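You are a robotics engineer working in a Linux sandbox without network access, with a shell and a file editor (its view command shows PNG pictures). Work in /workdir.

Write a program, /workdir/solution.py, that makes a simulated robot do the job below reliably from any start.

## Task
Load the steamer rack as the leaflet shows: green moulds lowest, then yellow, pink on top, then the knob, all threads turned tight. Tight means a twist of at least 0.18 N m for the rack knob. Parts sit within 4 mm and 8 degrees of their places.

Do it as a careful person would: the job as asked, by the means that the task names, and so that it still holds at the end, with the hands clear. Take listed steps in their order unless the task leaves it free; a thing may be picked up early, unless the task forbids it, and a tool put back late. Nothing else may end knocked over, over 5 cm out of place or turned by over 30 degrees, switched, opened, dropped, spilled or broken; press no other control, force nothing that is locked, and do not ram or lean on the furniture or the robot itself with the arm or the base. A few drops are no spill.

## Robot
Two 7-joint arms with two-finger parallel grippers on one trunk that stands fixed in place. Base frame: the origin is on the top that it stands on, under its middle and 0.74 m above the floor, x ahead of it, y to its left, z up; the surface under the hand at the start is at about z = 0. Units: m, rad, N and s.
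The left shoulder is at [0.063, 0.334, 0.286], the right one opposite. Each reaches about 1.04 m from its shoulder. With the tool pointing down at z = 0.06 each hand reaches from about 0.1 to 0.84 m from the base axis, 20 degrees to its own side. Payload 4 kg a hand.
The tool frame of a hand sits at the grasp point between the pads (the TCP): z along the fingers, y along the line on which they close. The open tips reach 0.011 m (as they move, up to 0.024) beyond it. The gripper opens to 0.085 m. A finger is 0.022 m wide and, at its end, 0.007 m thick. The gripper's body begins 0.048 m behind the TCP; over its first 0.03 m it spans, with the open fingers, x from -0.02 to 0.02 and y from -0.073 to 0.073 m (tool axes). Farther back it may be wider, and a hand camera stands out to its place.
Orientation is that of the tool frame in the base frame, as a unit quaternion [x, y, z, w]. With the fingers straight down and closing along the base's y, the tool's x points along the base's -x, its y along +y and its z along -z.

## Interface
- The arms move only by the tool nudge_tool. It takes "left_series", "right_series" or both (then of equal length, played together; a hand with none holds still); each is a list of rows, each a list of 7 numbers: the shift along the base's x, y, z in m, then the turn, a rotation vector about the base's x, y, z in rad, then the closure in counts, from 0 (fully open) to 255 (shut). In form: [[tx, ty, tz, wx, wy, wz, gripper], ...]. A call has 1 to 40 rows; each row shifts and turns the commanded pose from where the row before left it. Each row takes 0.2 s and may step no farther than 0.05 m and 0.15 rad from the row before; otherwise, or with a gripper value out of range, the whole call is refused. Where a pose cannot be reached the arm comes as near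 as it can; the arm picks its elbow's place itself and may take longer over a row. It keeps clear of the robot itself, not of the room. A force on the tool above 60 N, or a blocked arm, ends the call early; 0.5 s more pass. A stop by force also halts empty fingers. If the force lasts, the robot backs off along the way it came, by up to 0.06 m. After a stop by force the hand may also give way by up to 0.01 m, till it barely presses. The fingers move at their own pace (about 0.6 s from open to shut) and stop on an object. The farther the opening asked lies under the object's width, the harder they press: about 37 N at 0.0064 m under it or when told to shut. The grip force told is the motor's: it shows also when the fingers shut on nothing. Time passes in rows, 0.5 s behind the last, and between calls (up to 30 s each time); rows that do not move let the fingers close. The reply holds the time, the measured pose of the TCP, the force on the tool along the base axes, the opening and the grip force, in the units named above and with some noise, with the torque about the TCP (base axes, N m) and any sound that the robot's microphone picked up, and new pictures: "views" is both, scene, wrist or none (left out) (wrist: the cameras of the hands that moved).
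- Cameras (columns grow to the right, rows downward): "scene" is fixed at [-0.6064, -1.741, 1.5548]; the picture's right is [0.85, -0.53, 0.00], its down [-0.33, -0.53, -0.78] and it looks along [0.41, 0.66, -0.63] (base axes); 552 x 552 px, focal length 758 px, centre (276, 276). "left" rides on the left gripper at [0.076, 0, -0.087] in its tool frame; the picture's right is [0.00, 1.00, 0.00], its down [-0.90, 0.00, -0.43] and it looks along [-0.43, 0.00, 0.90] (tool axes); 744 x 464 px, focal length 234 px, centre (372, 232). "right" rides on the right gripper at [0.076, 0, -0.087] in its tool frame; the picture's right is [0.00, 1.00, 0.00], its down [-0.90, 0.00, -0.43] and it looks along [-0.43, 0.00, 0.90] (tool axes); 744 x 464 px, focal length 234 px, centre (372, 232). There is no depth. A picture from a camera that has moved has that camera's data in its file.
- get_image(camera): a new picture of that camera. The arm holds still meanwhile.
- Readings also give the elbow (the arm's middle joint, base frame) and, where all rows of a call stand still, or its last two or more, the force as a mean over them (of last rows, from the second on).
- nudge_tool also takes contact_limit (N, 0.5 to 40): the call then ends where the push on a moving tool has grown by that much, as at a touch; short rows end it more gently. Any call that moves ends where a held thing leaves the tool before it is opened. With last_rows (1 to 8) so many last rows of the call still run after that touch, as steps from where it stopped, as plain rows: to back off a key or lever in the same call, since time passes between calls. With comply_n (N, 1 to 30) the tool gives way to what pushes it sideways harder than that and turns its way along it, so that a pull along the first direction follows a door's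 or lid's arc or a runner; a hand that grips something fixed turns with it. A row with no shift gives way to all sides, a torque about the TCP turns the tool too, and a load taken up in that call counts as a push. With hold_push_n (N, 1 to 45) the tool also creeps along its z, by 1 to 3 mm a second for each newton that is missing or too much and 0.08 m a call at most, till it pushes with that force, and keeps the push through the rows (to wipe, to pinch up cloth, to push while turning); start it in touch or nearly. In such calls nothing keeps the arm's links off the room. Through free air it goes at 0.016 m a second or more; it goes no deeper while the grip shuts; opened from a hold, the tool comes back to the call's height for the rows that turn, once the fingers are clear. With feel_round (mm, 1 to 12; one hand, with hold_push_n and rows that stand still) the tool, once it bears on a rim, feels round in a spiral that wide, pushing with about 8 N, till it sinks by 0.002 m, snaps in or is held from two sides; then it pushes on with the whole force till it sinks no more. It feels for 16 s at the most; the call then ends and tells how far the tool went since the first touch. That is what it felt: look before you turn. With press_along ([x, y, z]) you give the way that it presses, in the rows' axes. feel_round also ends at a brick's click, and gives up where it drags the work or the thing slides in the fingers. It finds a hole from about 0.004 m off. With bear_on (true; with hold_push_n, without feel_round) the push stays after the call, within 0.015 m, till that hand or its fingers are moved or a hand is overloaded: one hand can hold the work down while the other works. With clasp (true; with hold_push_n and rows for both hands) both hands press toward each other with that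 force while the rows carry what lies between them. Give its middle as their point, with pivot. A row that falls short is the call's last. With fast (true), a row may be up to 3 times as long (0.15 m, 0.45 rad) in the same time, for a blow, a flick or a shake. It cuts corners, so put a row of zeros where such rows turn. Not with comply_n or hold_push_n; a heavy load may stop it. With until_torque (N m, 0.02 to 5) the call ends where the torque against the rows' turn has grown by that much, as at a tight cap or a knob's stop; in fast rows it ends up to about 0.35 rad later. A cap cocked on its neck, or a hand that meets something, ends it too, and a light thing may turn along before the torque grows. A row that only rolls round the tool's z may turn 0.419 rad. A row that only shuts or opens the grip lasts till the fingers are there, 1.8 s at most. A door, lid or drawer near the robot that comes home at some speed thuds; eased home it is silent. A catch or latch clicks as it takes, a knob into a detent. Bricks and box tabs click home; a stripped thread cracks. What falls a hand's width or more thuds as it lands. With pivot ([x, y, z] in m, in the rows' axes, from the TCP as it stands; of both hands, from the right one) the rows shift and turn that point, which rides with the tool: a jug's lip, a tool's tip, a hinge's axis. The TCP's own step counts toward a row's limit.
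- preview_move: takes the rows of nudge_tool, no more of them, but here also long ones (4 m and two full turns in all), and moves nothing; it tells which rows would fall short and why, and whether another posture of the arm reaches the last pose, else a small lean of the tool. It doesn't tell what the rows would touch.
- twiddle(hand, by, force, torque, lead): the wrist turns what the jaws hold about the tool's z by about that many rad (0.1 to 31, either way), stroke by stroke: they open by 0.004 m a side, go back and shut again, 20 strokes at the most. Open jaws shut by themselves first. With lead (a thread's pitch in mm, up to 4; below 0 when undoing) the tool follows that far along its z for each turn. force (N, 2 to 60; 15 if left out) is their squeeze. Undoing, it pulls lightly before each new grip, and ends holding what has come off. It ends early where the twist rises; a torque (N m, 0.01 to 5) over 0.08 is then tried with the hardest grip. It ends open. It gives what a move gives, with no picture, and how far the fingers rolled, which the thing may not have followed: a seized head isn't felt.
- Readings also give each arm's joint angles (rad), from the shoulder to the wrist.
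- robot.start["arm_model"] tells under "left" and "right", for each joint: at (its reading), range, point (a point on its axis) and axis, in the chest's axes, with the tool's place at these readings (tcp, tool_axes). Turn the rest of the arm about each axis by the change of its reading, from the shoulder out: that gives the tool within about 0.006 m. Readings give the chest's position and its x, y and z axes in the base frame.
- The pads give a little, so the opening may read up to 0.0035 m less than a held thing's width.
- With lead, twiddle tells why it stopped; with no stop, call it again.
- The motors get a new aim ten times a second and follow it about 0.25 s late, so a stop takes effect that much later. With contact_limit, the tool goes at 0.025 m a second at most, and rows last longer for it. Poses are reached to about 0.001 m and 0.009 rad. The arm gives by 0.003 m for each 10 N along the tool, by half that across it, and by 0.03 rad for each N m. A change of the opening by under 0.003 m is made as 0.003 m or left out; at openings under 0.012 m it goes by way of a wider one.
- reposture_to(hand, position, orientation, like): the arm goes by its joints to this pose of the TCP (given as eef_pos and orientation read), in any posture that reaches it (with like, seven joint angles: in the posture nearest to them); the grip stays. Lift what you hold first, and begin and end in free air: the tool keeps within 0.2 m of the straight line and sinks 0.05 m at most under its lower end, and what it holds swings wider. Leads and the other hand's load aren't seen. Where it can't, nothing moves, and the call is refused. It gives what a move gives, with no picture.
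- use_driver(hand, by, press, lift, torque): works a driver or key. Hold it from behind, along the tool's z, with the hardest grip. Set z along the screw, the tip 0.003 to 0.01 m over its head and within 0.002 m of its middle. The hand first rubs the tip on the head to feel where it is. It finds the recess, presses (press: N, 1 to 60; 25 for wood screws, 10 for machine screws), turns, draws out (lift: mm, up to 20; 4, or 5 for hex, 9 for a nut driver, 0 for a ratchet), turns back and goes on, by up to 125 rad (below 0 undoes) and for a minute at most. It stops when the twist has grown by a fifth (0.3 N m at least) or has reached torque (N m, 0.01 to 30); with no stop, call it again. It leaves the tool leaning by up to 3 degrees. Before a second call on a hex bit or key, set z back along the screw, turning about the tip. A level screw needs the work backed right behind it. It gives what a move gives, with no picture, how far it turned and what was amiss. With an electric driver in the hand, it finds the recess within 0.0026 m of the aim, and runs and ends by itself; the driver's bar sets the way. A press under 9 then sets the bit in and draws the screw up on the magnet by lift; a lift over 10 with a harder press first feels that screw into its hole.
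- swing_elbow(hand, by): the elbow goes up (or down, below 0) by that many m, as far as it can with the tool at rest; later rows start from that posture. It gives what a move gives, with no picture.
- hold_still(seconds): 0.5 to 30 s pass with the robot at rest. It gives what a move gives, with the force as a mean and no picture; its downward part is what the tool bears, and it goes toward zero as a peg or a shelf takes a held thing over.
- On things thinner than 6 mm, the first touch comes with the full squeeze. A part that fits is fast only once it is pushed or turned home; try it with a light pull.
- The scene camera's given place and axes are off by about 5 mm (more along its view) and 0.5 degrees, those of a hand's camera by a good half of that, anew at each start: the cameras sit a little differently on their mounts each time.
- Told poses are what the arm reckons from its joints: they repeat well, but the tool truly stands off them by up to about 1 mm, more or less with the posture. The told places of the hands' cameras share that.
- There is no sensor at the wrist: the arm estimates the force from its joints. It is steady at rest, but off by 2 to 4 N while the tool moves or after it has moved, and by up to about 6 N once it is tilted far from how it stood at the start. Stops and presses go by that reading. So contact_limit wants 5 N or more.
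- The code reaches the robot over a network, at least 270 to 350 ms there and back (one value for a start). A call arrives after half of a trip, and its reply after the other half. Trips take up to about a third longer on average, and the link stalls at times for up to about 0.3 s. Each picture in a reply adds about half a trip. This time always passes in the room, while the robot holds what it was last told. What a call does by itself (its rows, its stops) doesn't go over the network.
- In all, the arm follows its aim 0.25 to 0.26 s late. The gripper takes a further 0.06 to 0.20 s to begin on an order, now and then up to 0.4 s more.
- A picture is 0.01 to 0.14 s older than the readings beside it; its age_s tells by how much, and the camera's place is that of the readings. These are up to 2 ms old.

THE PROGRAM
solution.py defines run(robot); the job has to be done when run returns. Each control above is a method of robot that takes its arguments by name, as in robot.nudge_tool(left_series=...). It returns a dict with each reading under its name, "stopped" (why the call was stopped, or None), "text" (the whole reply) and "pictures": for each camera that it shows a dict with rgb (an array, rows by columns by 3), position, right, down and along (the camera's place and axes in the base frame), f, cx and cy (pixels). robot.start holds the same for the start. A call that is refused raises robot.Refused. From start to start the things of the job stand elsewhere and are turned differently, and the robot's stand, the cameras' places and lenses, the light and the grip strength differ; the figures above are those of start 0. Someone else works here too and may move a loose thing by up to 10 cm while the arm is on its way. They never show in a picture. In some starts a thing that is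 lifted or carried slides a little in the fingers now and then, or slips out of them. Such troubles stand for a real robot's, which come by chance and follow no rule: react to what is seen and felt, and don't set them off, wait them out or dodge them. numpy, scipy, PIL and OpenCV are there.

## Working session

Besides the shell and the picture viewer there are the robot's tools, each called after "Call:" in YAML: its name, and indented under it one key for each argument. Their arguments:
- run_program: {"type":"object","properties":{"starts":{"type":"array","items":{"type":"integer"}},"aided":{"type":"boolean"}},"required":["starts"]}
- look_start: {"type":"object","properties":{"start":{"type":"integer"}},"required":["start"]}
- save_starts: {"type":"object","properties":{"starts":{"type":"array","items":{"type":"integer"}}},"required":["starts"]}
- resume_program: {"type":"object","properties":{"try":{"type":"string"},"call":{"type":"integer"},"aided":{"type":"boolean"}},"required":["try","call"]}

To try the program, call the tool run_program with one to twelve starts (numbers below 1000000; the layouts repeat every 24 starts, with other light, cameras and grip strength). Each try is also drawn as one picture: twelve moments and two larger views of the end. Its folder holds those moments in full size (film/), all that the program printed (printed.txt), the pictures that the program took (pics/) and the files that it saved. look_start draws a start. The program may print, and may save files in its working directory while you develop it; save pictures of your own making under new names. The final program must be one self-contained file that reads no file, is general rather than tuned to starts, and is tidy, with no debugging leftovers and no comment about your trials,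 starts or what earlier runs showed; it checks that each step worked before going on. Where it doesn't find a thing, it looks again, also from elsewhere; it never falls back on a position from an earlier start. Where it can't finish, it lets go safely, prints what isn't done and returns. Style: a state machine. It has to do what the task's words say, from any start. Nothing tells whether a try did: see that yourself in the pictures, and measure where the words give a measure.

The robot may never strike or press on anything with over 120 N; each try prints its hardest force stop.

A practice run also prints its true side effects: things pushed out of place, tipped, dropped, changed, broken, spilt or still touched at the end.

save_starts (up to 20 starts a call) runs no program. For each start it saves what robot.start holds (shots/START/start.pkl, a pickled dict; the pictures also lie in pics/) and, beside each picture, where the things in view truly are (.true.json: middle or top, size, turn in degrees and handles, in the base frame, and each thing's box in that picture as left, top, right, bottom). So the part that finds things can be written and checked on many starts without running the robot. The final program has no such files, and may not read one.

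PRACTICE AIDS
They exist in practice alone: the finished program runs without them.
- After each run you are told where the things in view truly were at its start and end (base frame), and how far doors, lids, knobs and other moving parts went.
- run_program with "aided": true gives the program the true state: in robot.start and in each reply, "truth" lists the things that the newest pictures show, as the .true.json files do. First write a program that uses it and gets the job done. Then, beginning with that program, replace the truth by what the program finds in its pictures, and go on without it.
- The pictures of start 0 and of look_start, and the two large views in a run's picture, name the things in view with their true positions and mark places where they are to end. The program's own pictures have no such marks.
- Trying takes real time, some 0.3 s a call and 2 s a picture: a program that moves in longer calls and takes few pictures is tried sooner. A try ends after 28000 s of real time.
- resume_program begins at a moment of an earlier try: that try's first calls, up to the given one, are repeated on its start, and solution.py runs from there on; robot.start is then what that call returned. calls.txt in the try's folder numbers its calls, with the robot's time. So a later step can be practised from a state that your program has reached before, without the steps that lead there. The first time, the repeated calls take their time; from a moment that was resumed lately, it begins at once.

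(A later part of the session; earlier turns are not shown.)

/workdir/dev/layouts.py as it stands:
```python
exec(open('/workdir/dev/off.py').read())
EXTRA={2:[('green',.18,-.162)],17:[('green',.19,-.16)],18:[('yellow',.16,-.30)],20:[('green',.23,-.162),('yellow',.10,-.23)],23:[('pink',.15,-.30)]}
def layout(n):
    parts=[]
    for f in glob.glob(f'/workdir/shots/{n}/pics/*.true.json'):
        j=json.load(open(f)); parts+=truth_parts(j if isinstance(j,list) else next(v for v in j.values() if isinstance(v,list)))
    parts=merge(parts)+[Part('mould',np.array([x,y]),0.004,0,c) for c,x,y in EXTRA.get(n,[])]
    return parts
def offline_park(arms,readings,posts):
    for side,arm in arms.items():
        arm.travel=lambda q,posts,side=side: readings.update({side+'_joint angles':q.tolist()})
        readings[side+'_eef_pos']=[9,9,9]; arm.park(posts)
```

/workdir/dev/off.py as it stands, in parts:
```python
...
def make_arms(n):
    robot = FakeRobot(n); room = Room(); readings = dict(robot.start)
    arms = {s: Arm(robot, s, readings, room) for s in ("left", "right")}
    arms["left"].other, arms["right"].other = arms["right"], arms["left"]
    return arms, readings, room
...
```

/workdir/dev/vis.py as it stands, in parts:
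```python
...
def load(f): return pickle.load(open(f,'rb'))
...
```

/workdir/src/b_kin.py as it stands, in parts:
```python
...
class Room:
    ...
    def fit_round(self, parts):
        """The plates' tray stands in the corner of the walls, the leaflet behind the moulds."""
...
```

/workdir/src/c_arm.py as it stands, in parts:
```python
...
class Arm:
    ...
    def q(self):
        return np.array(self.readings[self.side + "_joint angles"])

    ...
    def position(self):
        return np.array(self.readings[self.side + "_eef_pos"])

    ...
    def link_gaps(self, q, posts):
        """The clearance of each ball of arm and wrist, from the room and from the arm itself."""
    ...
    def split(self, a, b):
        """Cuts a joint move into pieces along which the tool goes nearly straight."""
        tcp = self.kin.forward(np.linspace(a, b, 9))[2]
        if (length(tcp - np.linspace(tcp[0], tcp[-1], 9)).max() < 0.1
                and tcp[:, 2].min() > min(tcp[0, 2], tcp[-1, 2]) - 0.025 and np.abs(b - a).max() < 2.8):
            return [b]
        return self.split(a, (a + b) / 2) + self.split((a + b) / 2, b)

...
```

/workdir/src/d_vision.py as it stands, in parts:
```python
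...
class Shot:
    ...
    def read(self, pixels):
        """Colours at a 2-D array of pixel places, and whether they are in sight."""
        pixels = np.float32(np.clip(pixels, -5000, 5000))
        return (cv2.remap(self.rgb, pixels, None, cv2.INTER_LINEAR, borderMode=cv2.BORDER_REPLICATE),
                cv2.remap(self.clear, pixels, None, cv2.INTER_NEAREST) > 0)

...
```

Call:
run_program:
  starts: [1,2,4,7]
  aided: true

```text
start 1: the program ran to its end; ended at 1426 s after 514 calls; force stops 0; side effects: steam plate1 is still touched; picture: runs/014_start1/film.png
truly, at the start (base frame, m): steamer rack foot middle [0.193, -0.212, 0.081], turned 100.0 degrees; steamer plate middle [0.196, 0.164, 0.014], turned -90.0 degrees; green cake mould middle [0.258, -0.44, 0.021], turned -90.0 degrees; green cake mould middle [0.186, -0.341, 0.021], turned -92.0 degrees; green cake mould middle [0.336, -0.518, 0.021], turned -90.0 degrees; rack spacer middle [0.409, 0.287, 0.013], turned -148.0 degrees; steamer plate middle [0.196, 0.0, 0.014], turned -90.0 degrees; yellow cake mould middle [0.18, -0.518, 0.021], turned -90.0 degrees; yellow cake mould middle [0.258, -0.362, 0.021], turned -90.0 degrees; yellow cake mould middle [0.336, -0.44, 0.021], turned -90.0 degrees; rack spacer middle [0.32, 0.287, 0.013], turned -126.0 degrees; steamer plate middle [0.337, 0.082, 0.014], turned -90.0 degrees; pink cake mould middle [-0.012, -0.425, 0.017], turned 56.0 degrees; pink cake mould middle [0.258, -0.518, 0.021], turned -90.0 degrees; pink cake mould middle [0.336, -0.362, 0.021], turned -90.0 degrees; rack knob middle [0.372, -0.223, 0.02], turned 148.0 degrees
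truly, at the end (base frame, m): steamer rack foot middle [0.193, -0.212, 0.081], turned 100.0 degrees; steamer plate middle [0.196, 0.164, 0.014], turned -90.0 degrees; green cake mould middle [0.258, -0.44, 0.021], turned -90.0 degrees; green cake mould middle [0.186, -0.341, 0.021], turned -92.0 degrees; green cake mould middle [0.336, -0.518, 0.021], turned -90.0 degrees; rack spacer middle [0.409, 0.287, 0.013], turned -148.0 degrees; steamer plate middle [0.192, -0.212, 0.197], turned -70.0 degrees; yellow cake mould middle [0.18, -0.518, 0.021], turned -90.0 degrees; yellow cake mould middle [0.258, -0.362, 0.021], turned -90.0 degrees; yellow cake mould middle [0.336, -0.44, 0.021], turned -90.0 degrees; steamer plate middle [0.337, 0.082, 0.014], turned -90.0 degrees; pink cake mould middle [-0.012, -0.425, 0.017], turned 56.0 degrees; pink cake mould middle [0.258, -0.518, 0.021], turned -90.0 degrees; pink cake mould middle [0.336, -0.362, 0.021], turned -90.0 degrees; rack knob middle [0.372, -0.223, 0.02], turned 148.0 degrees; mould tray middle [0.258, -0.44, 0.007], turned -90.0 degrees
survey: the right arm did not get to its posture: None
align: the rod is not where it was
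align: the rod is not where it was
align: the rod is not where it was
align: the rod is not where it was
align: the rod is not where it was
align: the rod is not where it was
align: the rod is not where it was
align: the rod is not where it was
align: the rod is not where it was
align: the rod is not where it was
search: the right arm did not get to its posture: None
carry: the left hand did not arrive: stopped in row 5 (left hand): the held thing left the tool; the commanded pose is now the measured one
align: the rod is not where it was
align: the rod is not where it was
align: the rod is not where it was
approach: no free way for the left arm
approach: no free way for the left arm
approach: no free way for the left arm
align: the rod is not where it was
align: the rod is not where it was
align: the rod is not where it was
align: the rod is not where it was
approach: the left arm refused a move: it found no way there; nothing moved
approach: no free way for the left arm
align: the rod is not where it was
Not done: plate, green mould, green mould, green mould, spacer, plate, yellow mould, yellow mould, yellow mould, spacer, plate, pink mould, pink mould, pink mould, knob

start 2: the program ran to its end; ended at 1966 s after 717 calls; force stops 1, the hardest at 61 N; side effects: none; picture: runs/014_start2/film.png
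truly, at the start (base frame, m): steamer rack foot middle [0.239, -0.014, 0.081], turned 89.0 degrees; steamer plate middle [0.208, 0.367, 0.014], turned -90.0 degrees; green cake mould middle [0.241, -0.235, 0.021], turned 6.0 degrees; green cake mould middle [0.336, -0.318, 0.021], turned -90.0 degrees; rack spacer middle [0.23, 0.492, 0.013], turned -102.0 degrees; steamer plate middle [0.208, 0.203, 0.014], turned -90.0 degrees; yellow cake mould middle [0.18, -0.318, 0.021], turned -90.0 degrees; yellow cake mould middle [0.258, -0.162, 0.021], turned -90.0 degrees; yellow cake mould middle [0.336, -0.24, 0.021], turned -90.0 degrees; rack spacer middle [0.354, 0.506, 0.013], turned 25.0 degrees; steamer plate middle [0.349, 0.285, 0.014], turned -90.0 degrees; pink cake mould middle [-0.003, -0.23, 0.017], turned -125.0 degrees; pink cake mould middle [0.258, -0.318, 0.021], turned -90.0 degrees; pink cake mould middle [0.336, -0.162, 0.021], turned -90.0 degrees; rack knob middle [0.373, 0.134, 0.024], turned 131.0 degrees; steamer leaflet middle [0.497, -0.348, 0.133], turned -89.0 degrees
truly, at the end (base frame, m): steamer rack foot middle [0.281, 0.1, 0.081], turned 130.0 degrees; steamer plate middle [0.219, 0.56, 0.014], turned -90.0 degrees; green cake mould middle [0.292, 0.052, 0.038], turned 47.0 degrees; steamer plate middle [0.282, 0.099, 0.044], turned -47.0 degrees; yellow cake mould middle [0.328, 0.108, 0.084], turned -104.0 degrees; yellow cake mould middle [0.264, 0.058, 0.082], turned -62.0 degrees; yellow cake mould middle [0.252, 0.136, 0.082], turned -42.0 degrees; rack spacer middle [0.281, 0.099, 0.113], turned -8.0 degrees; steamer plate middle [0.281, 0.1, 0.09], turned -82.0 degrees; pink cake mould middle [-0.003, -0.23, 0.017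], turned -125.0 degrees; pink cake mould middle [0.258, -0.318, 0.021], turned -90.0 degrees; pink cake mould middle [0.336, -0.162, 0.021], turned -90.0 degrees; rack knob middle [0.38, 0.326, 0.024], turned 130.0 degrees; rack tray middle [0.29, 0.48, 0.007], turned -90.0 degrees; red tea towel middle [0.247, -0.475, 0.018], its own corners [[0.303, -0.417, 0.001], [0.341, -0.461, 0.001], [0.15, -0.561, 0.001], [0.179, -0.359, 0.01]], 24% lying open
align: the rod is not where it was
align: the rod is not where it was
align: the rod is not where it was
search: the left arm refused a move: it found no way there; nothing moved
approach: no free way for the left arm
choose: no free way for the left arm
choose: the left arm refused a move: it found no way there; nothing moved
align: the rod is not where it was
align: the rod is not where it was
approach: no free way for the left arm
align: the rod is not where it was
align: the rod is not where it was
align: the rod is not where it was
align: the rod is not where it was
align: the rod is not where it was
align: the rod is not where it was
align: the rod is not where it was
align: the rod is not where it was
align: the rod is not where it was
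align: the rod is not where it was
approach: no free way for the left arm
align: the rod is not where it was
search: no free way for the left arm
align: the rod is not where it was
approach: the left arm did not get to its posture: stopped (left hand): the force on the tool passed its limit at 61 N (the readings are from after the stop); the commanded pose is now the measured one
approach: the plate is not where it was
Not done: plate, pink mould, pink mould, pink mould, knob

start 4: the program ran to its end; ended at 811 s after 311 calls; force stops 0; side effects: none; picture: runs/014_start4/film.png
truly, at the start (base frame, m): steamer rack foot middle [0.3, -0.139, 0.081], turned -94.0 degrees; steamer plate middle [0.251, 0.221, 0.014], turned -89.0 degrees; green cake mould middle [0.308, -0.39, 0.021], turned -90.0 degrees; green cake mould middle [0.216, -0.288, 0.021], turned 11.0 degrees; green cake mould middle [0.386, -0.468, 0.021], turned -90.0 degrees; rack spacer middle [0.406, 0.29, 0.017], turned 124.0 degrees; steamer plate middle [0.253, 0.057, 0.014], turned -89.0 degrees; yellow cake mould middle [0.063, -0.492, 0.017], turned -8.0 degrees; yellow cake mould middle [0.308, -0.312, 0.021], turned -90.0 degrees; yellow cake mould middle [0.386, -0.39, 0.021], turned -90.0 degrees; rack spacer middle [0.346, 0.354, 0.013], turned 1.0 degrees; steamer plate middle [0.393, 0.14, 0.014], turned -89.0 degrees; pink cake mould middle [0.23, -0.39, 0.021], turned -90.0 degrees; pink cake mould middle [0.308, -0.468, 0.021], turned -90.0 degrees; pink cake mould middle [0.386, -0.312, 0.021], turned -90.0 degrees; rack knob middle [0.425, -0.129, 0.02], turned 108.0 degrees
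truly, at the end (base frame, m): steamer rack foot middle [0.3, -0.139, 0.081], turned -94.0 degrees; steamer plate middle [0.3, -0.139, 0.136], turned 145.0 degrees; green cake mould middle [0.282, -0.096, 0.036], turned -45.0 degrees; green cake mould middle [0.345, -0.145, 0.036], turned -5.0 degrees; steamer plate middle [0.299, -0.139, 0.044], turned -98.0 degrees; yellow cake mould middle [0.346, -0.143, 0.082], turned 67.0 degrees; yellow cake mould middle [0.274, -0.176, 0.082], turned -60.0 degrees; yellow cake mould middle [0.279, -0.098, 0.082], turned -32.0 degrees; rack spacer middle [0.3, -0.14, 0.113], turned -95.0 degrees; steamer plate middle [0.3, -0.139, 0.09], turned 146.0 degrees; pink cake mould middle [0.23, -0.39, 0.021], turned -90.0 degrees; pink cake mould middle [0.308, -0.468, 0.021], turned -90.0 degrees; pink cake mould middle [0.386, -0.312, 0.021], turned -90.0 degrees; rack knob middle [0.425, -0.129, 0.02], turned 108.0 degrees; rack tray middle [0.322, 0.139, 0.007], turned -89.0 degrees; mould tray middle [0.308, -0.39, 0.007], turned -90.0 degrees
survey: no free way for the right arm
survey: no free way for the right arm
align: the rod is not where it was
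seat: the green mould did not go down to its place: stopped in row 4 (right hand): the force on the tool changed by as much as was asked; the commanded pose now lies on the row's line, as far along as the tool got
check: the plate is not seen in its place
not found: plate
Not done: plate, pink mould, pink mould, pink mould, knob

start 7: the program ran to its end; ended at 793 s after 269 calls; force stops 0; side effects: none; picture: runs/014_start7/film.png
truly, at the start (base frame, m): steamer rack foot middle [0.404, 0.001, 0.081], turned -52.0 degrees; steamer plate middle [0.308, 0.367, 0.014], turned -90.0 degrees; green cake mould middle [0.358, -0.24, 0.021], turned -90.0 degrees; green cake mould middle [0.28, -0.162, 0.021], turned -90.0 degrees; green cake mould middle [0.452, -0.311, 0.021], turned 166.0 degrees; rack spacer middle [0.358, 0.537, 0.013], turned -117.0 degrees; steamer plate middle [0.308, 0.203, 0.014], turned -90.0 degrees; yellow cake mould middle [0.28, -0.318, 0.021], turned -90.0 degrees; yellow cake mould middle [0.358, -0.162, 0.021], turned -90.0 degrees; yellow cake mould middle [0.436, -0.24, 0.021], turned -90.0 degrees; rack spacer middle [0.504, 0.497, 0.013], turned -67.0 degrees; steamer plate middle [0.449, 0.285, 0.014], turned -90.0 degrees; pink cake mould middle [0.272, -0.235, 0.021], turned -7.0 degrees; pink cake mould middle [0.358, -0.318, 0.021], turned -90.0 degrees; pink cake mould middle [0.459, -0.154, 0.021], turned -38.0 degrees; rack knob middle [0.463, 0.165, 0.024], turned -90.0 degrees
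truly, at the end (base frame, m): steamer rack foot middle [0.404, 0.001, 0.081], turned -57.0 degrees; steamer plate middle [0.404, 0.0, 0.136], turned 143.0 degrees; green cake mould middle [0.45, 0.001, 0.036], turned -66.0 degrees; green cake mould middle [0.381, -0.038, 0.036], turned -125.0 degrees; green cake mould middle [0.382, 0.042, 0.036], turned -154.0 degrees; steamer plate middle [0.405, 0.001, 0.044], turned -92.0 degrees; yellow cake mould middle [0.449, -0.005, 0.082], turned -96.0 degrees; yellow cake mould middle [0.377, -0.037, 0.082], turned -65.0 degrees; steamer plate middle [0.404, 0.001, 0.09], turned -97.0 degrees; pink cake mould middle [0.377, -0.036, 0.128], turned 2.0 degrees; pink cake mould middle [0.386, 0.043, 0.128], turned -51.0 degrees; pink cake mould middle [0.45, -0.005, 0.128], turned -27.0 degrees; rack knob middle [0.404, 0.001, 0.166], turned -137.0 degrees; rack tray middle [0.378, 0.285, 0.007], turned -90.0 degrees; red tea towel middle [0.347, -0.475, 0.018], its own corners [[0.403, -0.417, 0.001], [0.441, -0.461, 0.001], [0.25, -0.561, 0.001], [0.279, -0.359, 0.01]], 24% lying open
The rack is loaded and its knob is tight.
```

```bash
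cd /workdir; du -sh runs; df -h /workdir | tail -1; for s in 1 2 4 7; do echo "start $s"; grep -B4 "^  rod" runs/014_start$s/log.txt | grep -E "shot s|rod" | awk '/shot/{s=$3} /rod/{printf "%s:%s ", s, ($2=="None"?"NONE":"ok")} END{print ""}'; grep "TRUTH NEW" runs/014_start$s/log.txt | head -20; done
```

```text
723M	runs
/dev/vda        252G  2.4G   79G   3% /
start 1
s008:NONE s011:NONE s014:NONE s017:NONE s020:NONE s023:NONE s026:NONE s029:NONE s032:NONE s035:NONE s041:NONE s044:NONE s047:NONE s053:NONE s056:NONE s059:NONE s062:NONE s067:NONE 
    TRUTH NEW PLACE steamer plate [0.194, -0.004, 0.014] -90.0 0
    TRUTH NEW PLACE steamer plate [0.192, -0.008, 0.014] -93.0 0
start 2
s008:ok s022:NONE s025:NONE s028:NONE s032:ok s035:ok s053:NONE s056:NONE s060:NONE s063:NONE s066:NONE s070:NONE s074:NONE s077:NONE s080:NONE s083:NONE s086:NONE s090:NONE s095:NONE s099:NONE s104:ok 
    TRUTH NEW PLACE rack spacer [0.207, 0.204, 0.017] -132.0 0
    TRUTH NEW PLACE rack spacer [0.203, 0.203, 0.017] -36.0 0
    TRUTH NEW PLACE steamer rack foot [0.252, 0.158, 0.081] 116.0 0
    TRUTH NEW PLACE steamer plate [0.21, 0.486, 0.014] -95.0 0
    TRUTH NEW PLACE rack spacer [0.19, 0.321, 0.017] -41.0 0
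    TRUTH NEW PLACE rack knob [0.353, 0.239, 0.024] 125.0 0
    TRUTH NEW PLACE steamer rack foot [0.281, 0.1, 0.081] 130.0 0
    TRUTH NEW PLACE steamer plate [0.219, 0.56, 0.014] -90.0 0
    TRUTH NEW PLACE rack spacer [0.211, 0.396, 0.017] -38.0 0
    TRUTH NEW PLACE rack knob [0.38, 0.326, 0.024] 130.0 0
start 4
s008:NONE s011:ok s026:ok s029:ok s041:ok s044:ok 
start 7
s008:ok s020:ok s023:ok s035:ok s038:ok s050:ok 
```

```bash
cd /workdir; cat > dev/show.py <<'E'
import sys,pickle,numpy as np,cv2,glob
# show.py cols scale [run/]n[:box] ...   run like 014_start1
cols=int(sys.argv[1]); sc=float(sys.argv[2]); ims=[]; box=None
for a in sys.argv[3:]:
    if '/' in a: d,a=a.split('/'); d=glob.glob(f'/workdir/runs/{d.replace("s","_start")}')[0]
    n,*b=a.split(':'); im=np.asarray(pickle.load(open(f'{d}/s{int(n):03d}.pkl','rb'))['picture']['rgb'])[...,::-1]
    if b: box=list(map(int,b[0].split(',')))
    if box: im=im[box[1]:box[3],box[0]:box[2]]
    im=cv2.resize(im,None,fx=sc,fy=sc,interpolation=cv2.INTER_CUBIC if sc>1 else cv2.INTER_AREA); cv2.putText(im,d.split('start')[1]+'/'+n,(3,14),0,.5,(255,255,0)); ims.append(im)
while len(ims)%cols: ims.append(ims[0]*0)
cv2.imwrite('/workdir/pics/z.png',np.vstack([np.hstack(ims[i:i+cols]) for i in range(0,len(ims),cols)]))
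E
rm -f pics/z.png; python3 dev/show.py 4 4 014s1/8:332,245,412,325 11 41 53 014s2/8 22 25 32 35 53 56 104 014s4/8 11 26 44
```

```text
(no output)
```

View /workdir/pics/z.png

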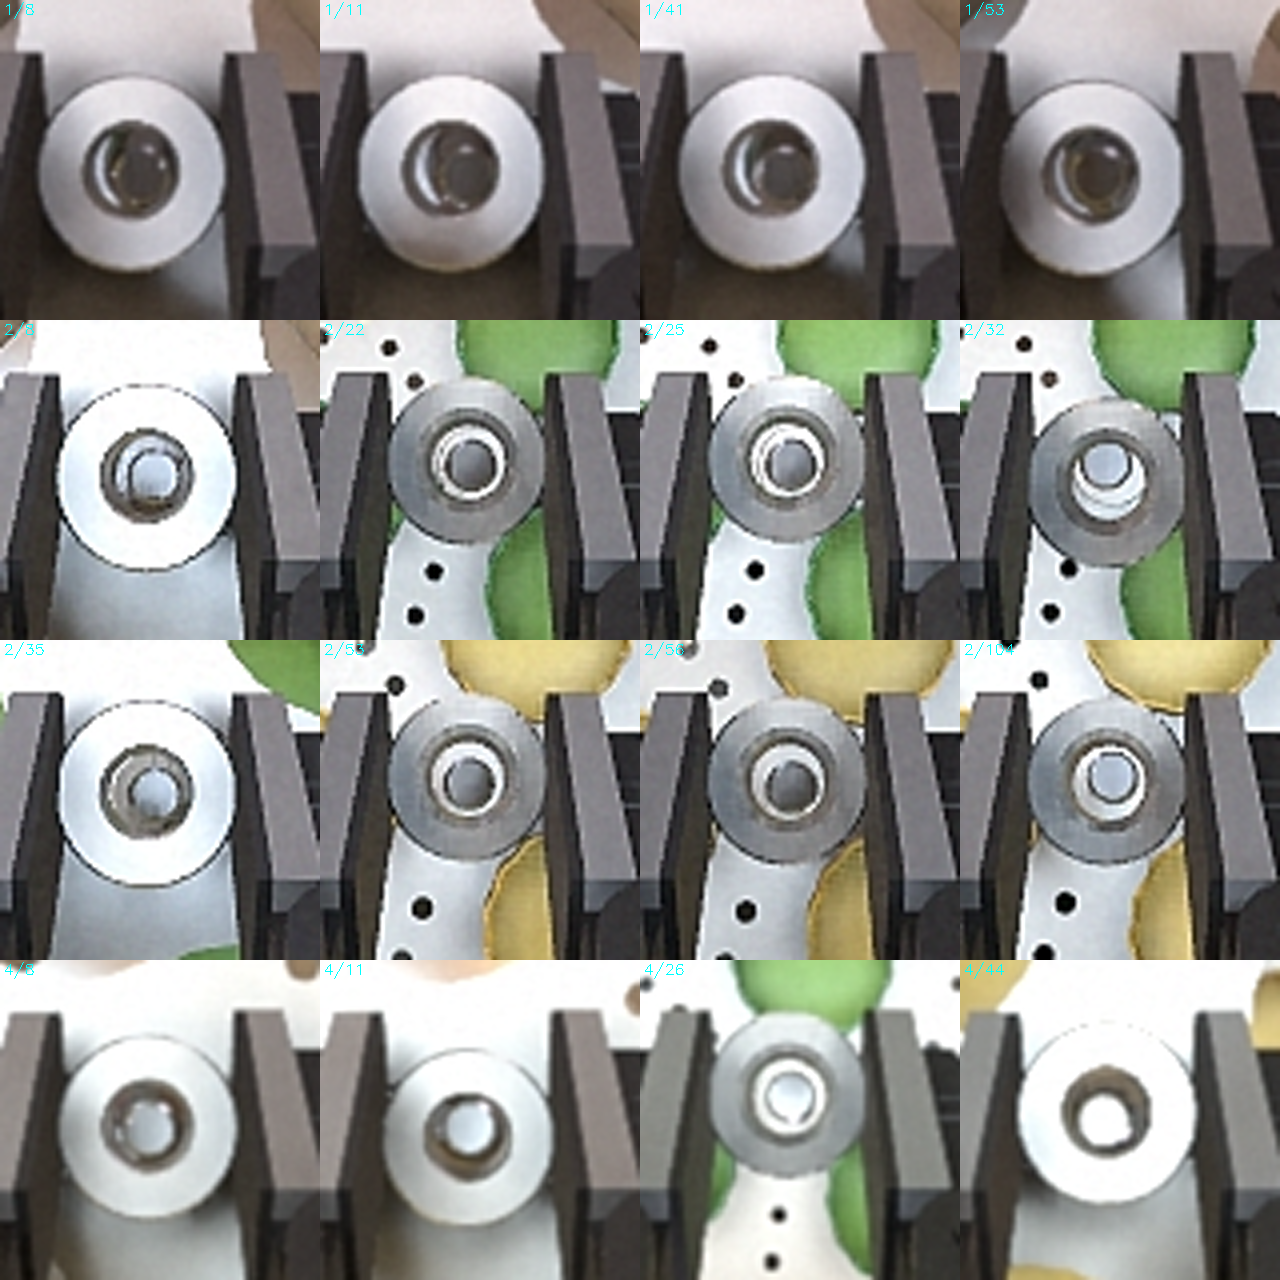

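```bash
cd /workdir; grep -h "^  rod \[" runs/014_start*/log.txt | tr '\n' ';'; echo; f=runs/014_start2/log.txt; n=$(grep -n "TRUTH NEW PLACE steamer rack foot" $f | head -1 | cut -d: -f1); sed -n "$((n-42)),$((n+4))p" $f | cut -c1-170
```

```text
  rod [ 0.2406 -0.0144] [0.7 1. ];  rod [ 0.24  -0.015] [-0.6 -0.6];  rod [ 0.2404 -0.0144] [0.4 0.6];  rod [0.283  0.0985] [ 0.  -0.1];  rod [ 0.2976 -0.1399] [-0.1  0.7];  rod [ 0.2986 -0.141 ] [ 1.  -1.1];  rod [ 0.2986 -0.1405] [0.  0.5];  rod [ 0.2989 -0.1413] [ 0.3 -0.8];  rod [ 0.2987 -0.1401] [-0.2  1.2];  rod [0.4041 0.0025] [-0.2  1. ];  rod [0.4039 0.002 ] [-0.2 -0.5];  rod [0.4043 0.0019] [ 0.4 -0.1];  rod [0.4042 0.0015] [-0.1 -0.4];  rod [0.404  0.0014] [-0.2 -0.1];  rod [0.4035 0.0016] [-0.5  0.2];
== align (rack 9)
  #659 shot s099 left
    truth near rack: [('yelmo', [0.232, -0.059, 0.082], -30.0, 0), ('yelmo', [0.202, 0.013, 0.082], -44.0, 0), ('racsp', [0.239, -0.014, 0.201], -51.0, 1), ('stepl', [0.2
  fit spacer n1 -> [ 0.2407 -0.0144] base 0.1860 yaw -15.0 d [ 0.4 -0.2  0. ] match [0.57]
  rod None None
!!  align Trouble('the rod is not where it was')
== recover (rack 9)
== put_back (rack 9)
  #660 t1806.6 l 14 {} pos [0.2132 0.2022 0.1106] F [ 1.9 -1.4 -2.4] M [0.02, 0.44, -0.16] open 0.0208 grip 37.6 stop None 
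  #661 t1807.6 l 1 {} pos [0.2118 0.2015 0.1106] F [ 1.6 -1.  -2.4] M [0.0, 0.46, -0.15] open 0.0208 grip 38.3 stop None 
  #662 t1811.4 l 4 {'contact_limit': 8} pos [0.2115 0.2016 0.0442] F [ 1.2  1.2 -0.9] M [-0.06, 0.42, 0.05] open 0.0208 grip 38.2 stop stopped in row 4 (left hand): the f
  #663 t1812.6 l 1 {} pos [0.2122 0.2016 0.0439] F [ 1.2  1.  -1.6] M [-0.06, 0.42, 0.01] open 0.038 grip 0.0 stop None 
  #664 t1815.7 l 3 {'contact_limit': 15} pos [0.2119 0.2014 0.0999] F [-0.2 -0.2 -2.8] M [0.08, 0.37, -0.21] open 0.038 grip 0.1 stop None 
== search (rack 9)
  #665 t1821.3 l other {} pos [ 0.3649 -0.0374  0.2897] F [ 2.   0.9 -3.2] M [-0.43, 0.3, -0.33] open 0.038 grip 0.1 stop None 
  #666 t1826.0 l other {} pos [ 0.2572 -0.3231  0.1165] F [ 1.9  0.7 -2.7] M [-0.24, 0.29, -0.15] open 0.038 grip 0.0 stop None 
  #667 t1832.1 l other {} pos [ 0.4363 -0.1819  0.2727] F [ 1.   0.9 -1.3] M [0.08, -0.32, -0.22] open 0.038 grip 0.1 stop None 
  #668 t1837.0 l other {} pos [ 0.3959 -0.1211  0.3415] F [ 1.9 -0.9 -3.4] M [-0.19, -0.29, -0.18] open 0.038 grip 0.2 stop None 
  #669 t1840.0 l other {} pos [0.3639 0.0664 0.2704] F [ 0.7  0.2 -1.5] M [0.03, 0.0, -0.29] open 0.038 grip 0.1 stop None 
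  #670 t1843.0 l other {} pos [0.3651 0.3329 0.298 ] F [-0.5 -1.1 -0.6] M [0.26, -0.09, -0.26] open 0.038 grip 0.0 stop None 
  #671 t1850.4 l other {} pos [0.2401 0.3005 0.2202] F [ 0.4  1.4 -2.7] M [-0.16, 0.14, -0.21] open 0.038 grip 0.1 stop None 
  #672 t1855.5 r other {} pos [-0.1282 -0.3105  0.2263] F [-1.5 -0.7  2.5] M [0.02, -0.34, 0.13] open 0.0685 grip 0.1 stop None 
  #673 t1859.1 r other {} pos [ 0.0865 -0.1493  0.2046] F [-1.5 -0.7  3. ] M [0.09, -0.11, 0.26] open 0.0685 grip 0.0 stop None 
  #674 t1862.2 r other {} pos [ 0.4198 -0.1333  0.2658] F [1.4 1.3 1. ] M [-0.23, 0.21, 0.18] open 0.0685 grip 0.1 stop None 
  #675 shot s100 right
    truth near rack: [('yelmo', [0.28, 0.005, 0.082], -104.0, 0), ('yelmo', [0.232, -0.059, 0.082], -30.0, 0), ('yelmo', [0.202, 0.013, 0.082], -44.0, 0), ('stepl', [0.23
  fit plate n1 -> [ 0.2407 -0.0146] base 0.0800 yaw 23.1 d [-0.2 -0.1  0. ] match [0.89]
  fit plate n1 -> [ 0.2402 -0.0144] base 0.0800 yaw 23.2 d [-0.5  0.2  0. ] match [0.66]
== choose (rack 9)
  #676 t1867.6 r other {} pos [ 0.3307 -0.522   0.2427] F [1.6 0.5 2.3] M [-0.15, 0.23, 0.05] open 0.0685 grip 0.1 stop None 
  #677 t1871.6 r other {} pos [-0.0005 -0.5805  0.2202] F [ 1.7 -1.   1.7] M [0.02, 0.18, 0.15] open 0.0685 grip 0.1 stop None 
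  plan left spacer [0.203  0.2014] -> [ 0.2404 -0.0144] az 0->-15 tilt 38 ease -0.02 cpu 0.3
== approach (rack 9)
  #678 t1872.9 l 1 {} pos [0.2401 0.3005 0.2202] F [ 0.4  1.5 -2.7] M [-0.19, 0.14, -0.22] open 0.038 grip 0.0 stop None 
  #679 t1884.9 l other {} pos [ 0.3296 -0.1217  0.3646] F [ 2.5  3.1 -2. ] M [-0.36, -0.01, -0.62] open 0.038 grip 0.0 stop None 
  #680 t1888.3 l other {} pos [ 0.5155 -0.231   0.4498] F [-1.1  1.4 -0.8] M [-0.09, -0.37, -0.26] open 0.038 grip 0.0 stop None 
  #681 t1890.8 l other {} pos [ 0.3122 -0.3568  0.129 ] F [ 0.1  2.1 -2. ] M [-0.36, -0.23, -0.3] open 0.038 grip 0.0 stop None 
  #682 t1892.4 l other {} pos [ 0.2014 -0.3847  0.0893] F [ 1.4  1.7 -4.2] M [-0.71, 0.25, -0.16] open 0.038 grip 0.1 stop None 
  #683 t1894.3 l other {} pos [ 0.1516 -0.4136  0.1458] F [ 1.3  2.6 -3.2] M [-0.56, -0.06, -0.13] open 0.038 grip 0.2 stop None 
  #684 t1898.6 l other {} pos [ 0.1613 -0.1638  0.203 ] F [ 1.2  0.8 -1.2] M [-0.09, 0.12, -0.18] open 0.038 grip 0.0 stop None 
  #685 t1902.8 l other {} pos [0.2128 0.1965 0.1035] F [  2.4 -12.8  31.2] M [-0.32, -0.63, -0.77] open 0.0397 grip 4.3 stop None 
  #686 shot s101 left
    TRUTH NEW PLACE steamer rack foot [0.252, 0.158, 0.081] 116.0 0
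    TRUTH NEW PLACE steamer plate [0.21, 0.486, 0.014] -95.0 0
    TRUTH NEW PLACE rack spacer [0.19, 0.321, 0.017] -41.0 0
    TRUTH NEW PLACE rack knob [0.353, 0.239, 0.024] 125.0 0
    truth near rack: []
```

View /workdir/runs/014_start2/film.png

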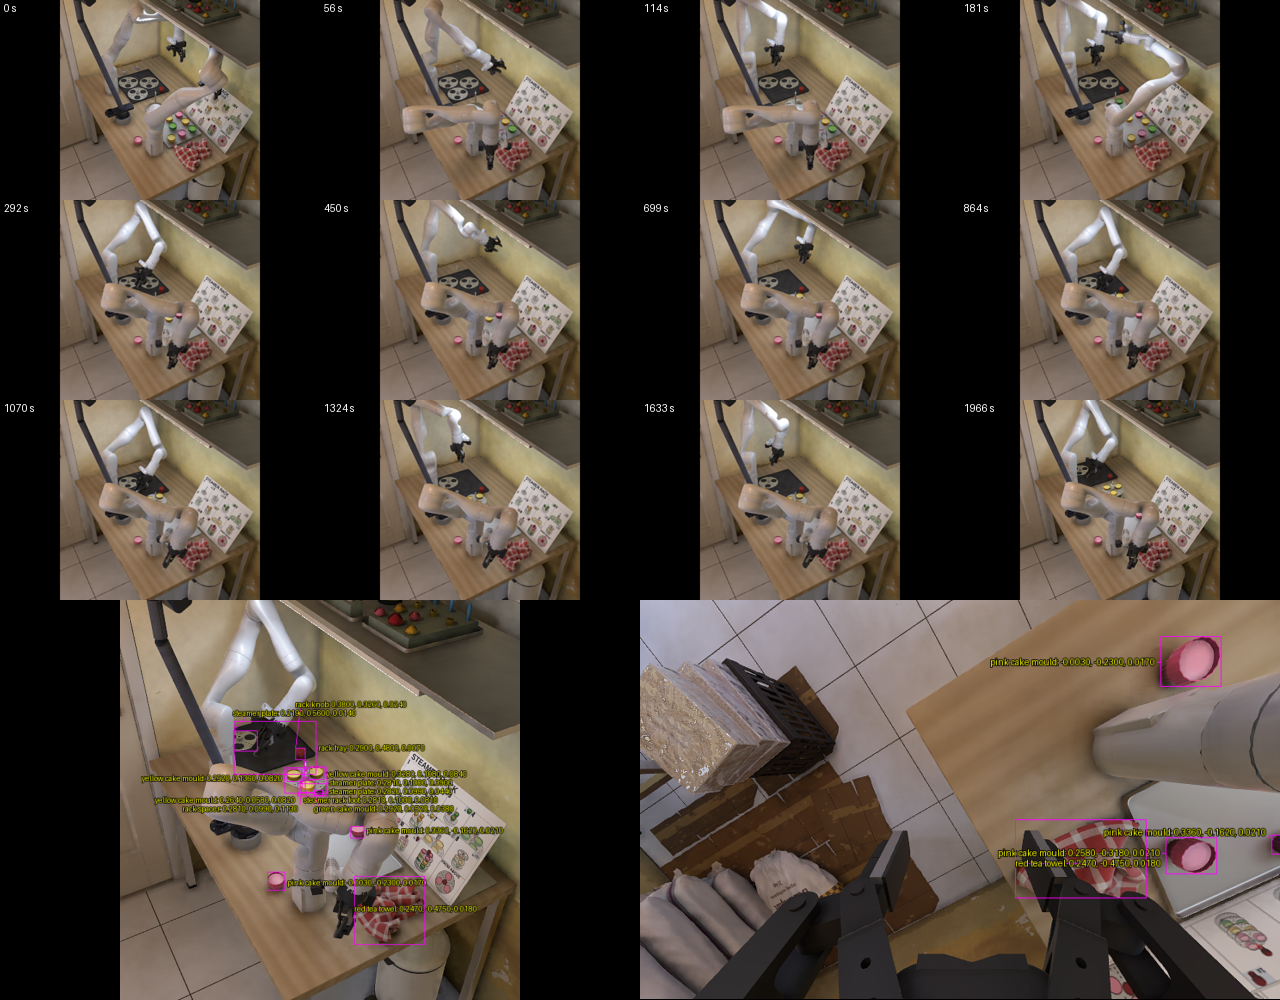

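```bash
cd /workdir; export OMP_NUM_THREADS=1; cat > dev/t_x.py <<'E'
exec(open('/workdir/dev/layouts.py').read())
for n in range(24):
    arms,readings,room=make_arms(n); parts=layout(n); room.fit_round(parts)
    foot=[p for p in parts if p.kind=='foot'][0]
    if n==0: print(arms['left'].kin.low,arms['left'].kin.high,arms['left'].kin.sense,arms['left'].kin.upper,arms['left'].kin.fore,arms['left'].kin.reach)
    print(n,'L',arms['left'].q.round(1),arms['left'].position.round(2),'R',arms['right'].q.round(1),arms['right'].position.round(2),'foot',foot.xy.round(2),'shelf %.2f side %.2f'%(room.shelf_front,room.side_wall), 'gap', arms['left'].link_gaps(arms['left'].q,[]).min().round(3),arms['right'].link_gaps(arms['right'].q,[]).min().round(3))
E
python3 dev/t_x.py | sed 's/  */ /g'; f=runs/014_start4/log.txt; for pat in "did not go down" "not seen in its place"; do n=$(grep -n "$pat" $f | head -1 | cut -d: -f1); sed -n "$((n-14)),$((n))p" $f | cut -c1-200; echo; done;  f=runs/014_start1/log.txt; n=$(grep -n "held thing left" $f | head -1 | cut -d: -f1); sed -n "$((n-5)),$((n+3))p" $f | cut -c1-260
```

```text
[-3.054 -2.199 -3.054 0.035 -3.054 -2.042 -3.054] [3.054 2.199 3.054 2.531 3.054 2.042 3.054] [-1. 1. 1. 1. 1. 1. 1.] 0.42074560303706404 0.3143154325596895 0.3094999826694813
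0 L [ 0.7 0.8 0.1 0.5 -0.1 1.8 2.5] [ 0.54 -0.06 0.32] R [-1.5 0.1 -0.3 1.7 0. 1.4 -1.9] [ 0.16 -0.66 0.33] foot [ 0.25 -0.14] shelf 0.30 side 0.45 gap -0.01 0.063
1 L [ 0.7 0.8 0.1 0.6 -0. 1.7 2.5] [ 0.54 -0.06 0.31] R [ 1.2 -0.6 0.5 2. 0.2 1.6 2.4] [ 0.21 -0.31 0.35] foot [ 0.19 -0.21] shelf 0.26 side 0.41 gap 0.001 -0.003
2 L [ 0.9 0.6 0.9 1.4 2.7 -1.3 0. ] [0.52 0.16 0.25] R [-0.9 0.7 -1.6 1.7 0.7 1.5 2.3] [ 0.44 -0.32 0.28] foot [ 0.24 -0.01] shelf 0.26 side 0.59 gap -0.01 0.013
3 L [ 0.5 0.7 -0.3 0.9 0.2 1.6 2.4] [ 0.54 -0.01 0.29] R [-0.6 0.4 0.2 1.4 -0.1 1.4 -2.4] [ 0.41 -0.63 0.31] foot [ 0.33 -0.22] shelf 0.34 side 0.41 gap 0.016 -0.007
4 L [ 0.8 0.4 -0.1 1.5 0. 1.2 2.3] [ 0.38 -0.01 0.25] R [-0.5 0.4 0.3 1.6 -0.1 1.2 -2.4] [ 0.4 -0.61 0.25] foot [ 0.3 -0.14] shelf 0.30 side 0.45 gap 0.014 0.007
5 L [ 0.1 0.4 -0.6 1.6 0.2 1.2 2.4] [0.45 0.11 0.25] R [-2.2 -0.8 -1.3 1.5 -0.8 1.8 -2.3] [ 0.46 -0.29 0.33] foot [0.4 0. ] shelf 0.35 side 0.59 gap 0.015 -0.017
6 L [-1.9 -0.9 -1.3 1.5 -0.9 1.8 -2.7] [0.44 0.13 0.28] R [-0.9 0.7 -1.6 1.7 0.7 1.5 2.3] [ 0.44 -0.32 0.27] foot [0.19 0. ] shelf 0.26 side 0.59 gap 0.029 0.014
7 L [-0. 0.3 -0.7 1.6 0.2 1.3 2.5] [0.43 0.15 0.28] R [-0.7 0.6 -1.5 1.6 0.6 1.5 2.4] [ 0.46 -0.28 0.3 ] foot [0.4 0. ] shelf 0.35 side 0.59 gap 0.006 0.008
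8 L [-0.1 0.6 -1.1 1.4 0.5 1.5 2.1] [0.45 0.09 0.3 ] R [-0.7 0.7 -1.4 1.6 0.6 1.5 2.4] [ 0.47 -0.27 0.29] foot [ 0.4 -0. ] shelf 0.34 side 0.59 gap -0.006 0.013
9 L [ 0.8 0.4 -0.1 1.5 0. 1.3 2.3] [ 0.38 -0. 0.27] R [ 0.1 0.4 0.8 1.6 -0.3 1.3 -2.5] [ 0.46 -0.5 0.28] foot [ 0.38 -0.22] shelf 0.32 side 0.41 gap 0.018 -0.005
10 L [ 0.5 0.7 -0.3 0.8 0.2 1.6 2.4] [ 0.54 -0.01 0.31] R [ 1.8 -0.8 1.4 1.6 0.8 1.7 2.7] [ 0.43 -0.48 0.32] foot [ 0.3 -0.2] shelf 0.34 side 0.41 gap -0.004 -0.01
11 L [ 0.7 0.9 -0.1 0.5 0.1 1.8 2.4] [ 0.54 -0.07 0.33] R [-0.3 0. 0.3 1.8 -0. 1.3 -2.6] [ 0.34 -0.5 0.32] foot [ 0.29 -0.16] shelf 0.30 side 0.44 gap -0.02 -0.01
12 L [-0.1 0.7 -1.1 1.2 0.6 1.6 2.3] [0.53 0.12 0.3 ] R [-0.2 0.3 -0.8 1.6 0.2 1.3 2.5] [ 0.42 -0.18 0.29] foot [0.29 0.01] shelf 0.35 side 0.59 gap 0.007 0.006
13 L [-0.1 0.4 -0.8 1.5 0.3 1.3 2.4] [0.44 0.14 0.29] R [-0.5 0.7 -1.1 1.5 0.6 1.3 2.5] [ 0.53 -0.28 0.22] foot [0.42 0.01] shelf 0.32 side 0.59 gap -0.012 0.004
14 L [-0.1 0.7 -1.1 1.2 0.6 1.6 2.3] [0.53 0.12 0.31] R [-0.5 0.6 -1.2 1.5 0.5 1.4 2.4] [ 0.49 -0.24 0.29] foot [ 0.4 -0. ] shelf 0.35 side 0.60 gap 0.004 0.005
15 L [ 0.8 0.4 -0.1 1.4 0.1 1.3 2.3] [ 0.38 -0.03 0.27] R [-0.6 0.4 0.2 1.5 -0.1 1.2 -2.4] [ 0.41 -0.63 0.25] foot [ 0.31 -0.16] shelf 0.30 side 0.45 gap 0.007 0.01
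16 L [ 0.6 0.9 -0.3 0.6 0.2 1.7 2.4] [ 0.54 -0.07 0.3 ] R [-0.2 0.5 0.5 1.4 -0.2 1.4 -2.4] [ 0.47 -0.58 0.28] foot [ 0.3 -0.2] shelf 0.33 side 0.41 gap 0.016 -0.012
17 L [ 0.7 0.4 0.3 1.6 -0.1 1.1 2.7] [0.45 0.1 0.22] R [ 2.3 -0.7 1.5 1.6 0.7 1.6 2.3] [ 0.46 -0.28 0.29] foot [0.26 0. ] shelf 0.26 side 0.59 gap -0.012 0.01
18 L [-0.1 0.6 -0.7 1.4 0.4 1.3 2.5] [0.52 0.17 0.25] R [-0.8 0.7 -1.5 1.6 0.7 1.5 2.3] [ 0.46 -0.29 0.28] foot [0.38 0. ] shelf 0.35 side 0.59 gap 0.002 0.028
19 L [ 0. 0.6 -0.7 1.4 0.4 1.2 2.4] [0.53 0.13 0.22] R [-0.5 0.5 -1. 1.5 0.4 1.3 2.6] [ 0.48 -0.25 0.28] foot [ 0.4 -0.01] shelf 0.35 side 0.61 gap 0.005 0.002
20 L [-0.2 0.7 -1. 1.4 0.6 1.3 2.3] [0.52 0.14 0.22] R [-0.7 0.5 -1. 1.7 0.5 1.2 2.7] [ 0.48 -0.33 0.24] foot [0.26 0.01] shelf 0.30 side 0.59 gap 0.006 0.001
21 L [ 0.6 0.7 -0.1 0.8 0.1 1.6 2.5] [ 0.54 -0.01 0.32] R [-0.9 -0.1 -0.4 1.9 -0. 1.4 -2.6] [ 0.29 -0.46 0.33] foot [ 0.3 -0.16] shelf 0.30 side 0.45 gap -0.005 -0.015
22 L [-0. 0.6 -0.6 1.5 0.3 1.2 2.5] [0.52 0.16 0.22] R [ 0.6 -0.1 0.1 1.8 0. 1.4 2.7] [ 0.32 -0.2 0.34] foot [ 0.42 -0.01] shelf 0.33 side 0.60 gap -0.007 -0.029
23 L [ 0.2 0.6 -0.5 1.3 0.3 1.3 2.5] [0.53 0.1 0.22] R [-0.8 0.9 -1.9 1.5 0.9 1.8 2.2] [ 0.45 -0.31 0.34] foot [ 0.43 -0.03] shelf 0.34 side 0.59 gap -0.002 -0.028
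  #71 t197.8 r 2 {'contact_limit': 8} pos [ 0.2209 -0.2927  0.0494] F [0.4 0.9 1.4] M [-0.33, -0.06, 0.02] open 0.068 grip 0.0 stop None 
  #72 t199.4 r 1 {} pos [ 0.2209 -0.2928  0.0499] F [0.6 0.4 1.5] M [-0.27, 0.0, 0.01] open 0.0521 grip 19.0 stop None 
== carry (rack 1)
  #73 t200.9 r 3 {} pos [ 0.2212 -0.2931  0.0602] F [ 0.1  0.5 -1.2] M [-0.25, 0.12, -0.06] open 0.0521 grip 18.8 stop None 
  #74 t204.5 r 13 {} pos [ 0.3483 -0.1529  0.1263] F [-0.1 -0.5 -1.2] M [-0.1, 0.05, -0.18] open 0.0521 grip 18.9 stop None 
== align (rack 1)
  #75 shot s014 right
    truth near rack: [('stefo', [0.3, -0.139, 0.081], -94.0, 0), ('gremo', [0.343, -0.148, 0.097], -4.0, 1), ('stepl', [0.299, -0.139, 0.044], -99.0, 0)]
  fit green mould n1 -> [ 0.342  -0.1481] base 0.0802 yaw -15.0 d [-1.9 -0.6  0. ] match [0.58]
  fit plate n1 -> [ 0.2982 -0.1394] base 0.0340 yaw -9.3 d [ 0.4 -0.2  0. ] match [0.9]
  fit plate n1 -> [ 0.2982 -0.1395] base 0.0340 yaw 25.2 d [-0.  -0.1  0. ] match [0.36]
  #76 t206.5 r 2 {} pos [ 0.3458 -0.125   0.1259] F [ 1.1 -0.6 -0.8] M [0.03, 0.16, -0.06] open 0.0521 grip 19.3 stop None 
== seat (rack 1)
  #77 t209.5 r 4 {'contact_limit': 8} pos [ 0.3461 -0.1245  0.0808] F [ 0.4  0.6 -0.2] M [-0.19, 0.21, -0.01] open 0.0521 grip 19.3 stop stopped in row 4 (right hand): the force on the tool changed by
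!!  seat Trouble("the green mould did not go down to its place: stopped in row 4 (right hand): the force on the tool changed by as much as was asked; the commanded pose now lies on the row's line, as 

  fit plate n1 -> [ 0.2989 -0.1428] base 0.1866 yaw -124.1 d [ 0.4 -1.7 -0.5] match [0.83]
  rod [ 0.2987 -0.1401] [-0.2  1.2]
  #245 t605.5 l 1 {} pos [ 0.2942 -0.1326  0.2183] F [-1.5 -1.  -0.4] M [0.15, -0.14, 0.14] open 0.0241 grip 24.9 stop None 
== seat (rack 10)
  #246 t607.1 l 1 {'contact_limit': 8} pos [ 0.2931 -0.1322  0.2002] F [-1.5 -0.4  0.6] M [0.17, 0.01, 0.28] open 0.0241 grip 25.5 stop None 
  #247 t609.7 l 3 {'contact_limit': 8} pos [ 0.2944 -0.1335  0.1577] F [-1.7 -1.4  2.1] M [0.23, -0.06, 0.33] open 0.0241 grip 24.8 stop None 
== release (rack 10)
  #248 t611.0 l 1 {} pos [ 0.2945 -0.1334  0.1576] F [-2.  -1.3  2.4] M [0.23, -0.05, 0.32] open 0.0393 grip 0.0 stop None 
  #249 t612.8 l 4 {} pos [ 0.2945 -0.1339  0.2174] F [-3.   0.5  0.1] M [-0.11, -0.22, 0.09] open 0.0393 grip 0.1 stop None 
== check (rack 11)
  #250 shot s045 left
    truth near rack: [('yelmo', [0.274, -0.176, 0.082], -60.0, 0), ('yelmo', [0.279, -0.098, 0.082], -32.0, 0), ('racsp', [0.3, -0.14, 0.113], -95.0, 0), ('stepl', [0.3, -0.139, 0.09], 146.0, 0)]
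  fit plate n1 -> [ 0.2989 -0.141 ] base 0.1260 yaw -7.5 d [-0.4  0.5  0. ] match [0.81]
  fit plate n1 -> [ 0.2992 -0.1411] base 0.1260 yaw 30.7 d [ 0.3 -0.2  0. ] match [0.34]
!!  check Trouble('the plate is not seen in its place')

  #276 t761.6 l 2 {} pos [ 0.1988 -0.0044  0.0599] F [ 2.8 -1.3  2.8] M [0.1, -0.18, -0.2] open 0.0391 grip 0.0 stop None 
  #277 t763.4 l 2 {'contact_limit': 8} pos [ 0.1984 -0.0044  0.0349] F [ 1.9 -0.8  2.2] M [0.04, -0.17, -0.11] open 0.0391 grip 0.0 stop None 
  #278 t764.8 l 1 {} pos [ 0.1987 -0.0043  0.0351] F [ 2.  -0.7  2.4] M [0.01, -0.19, -0.1] open 0.0231 grip 39.5 stop None 
== carry (rack 0)
  #279 t766.1 l 3 {} pos [ 0.1986 -0.0041  0.0453] F [ 1.4 -1.2  1.2] M [0.0, -0.12, -0.18] open 0.0231 grip 40.0 stop None 
  #280 t767.7 l 16 {} pos [ 0.1996 -0.0069  0.0974] F [2.1 0.1 2.6] M [-0.02, -0.16, -0.03] open 0.0112 grip 0.1 stop stopped in row 5 (left hand): the held thing left the tool; the commanded pose is now the measured one ['stopped in row 5 (left hand): the hel
!!  carry Trouble('the left hand did not arrive: stopped in row 5 (left hand): the held thing left the tool; the commanded pose is now the measured one')
== recover (rack 0)
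  #281 t769.0 l 1 {} pos [ 0.1997 -0.0071  0.0975] F [ 2.5 -0.5  2.6] M [0.03, -0.11, -0.14] open 0.0391 grip 0.0 stop None 
```

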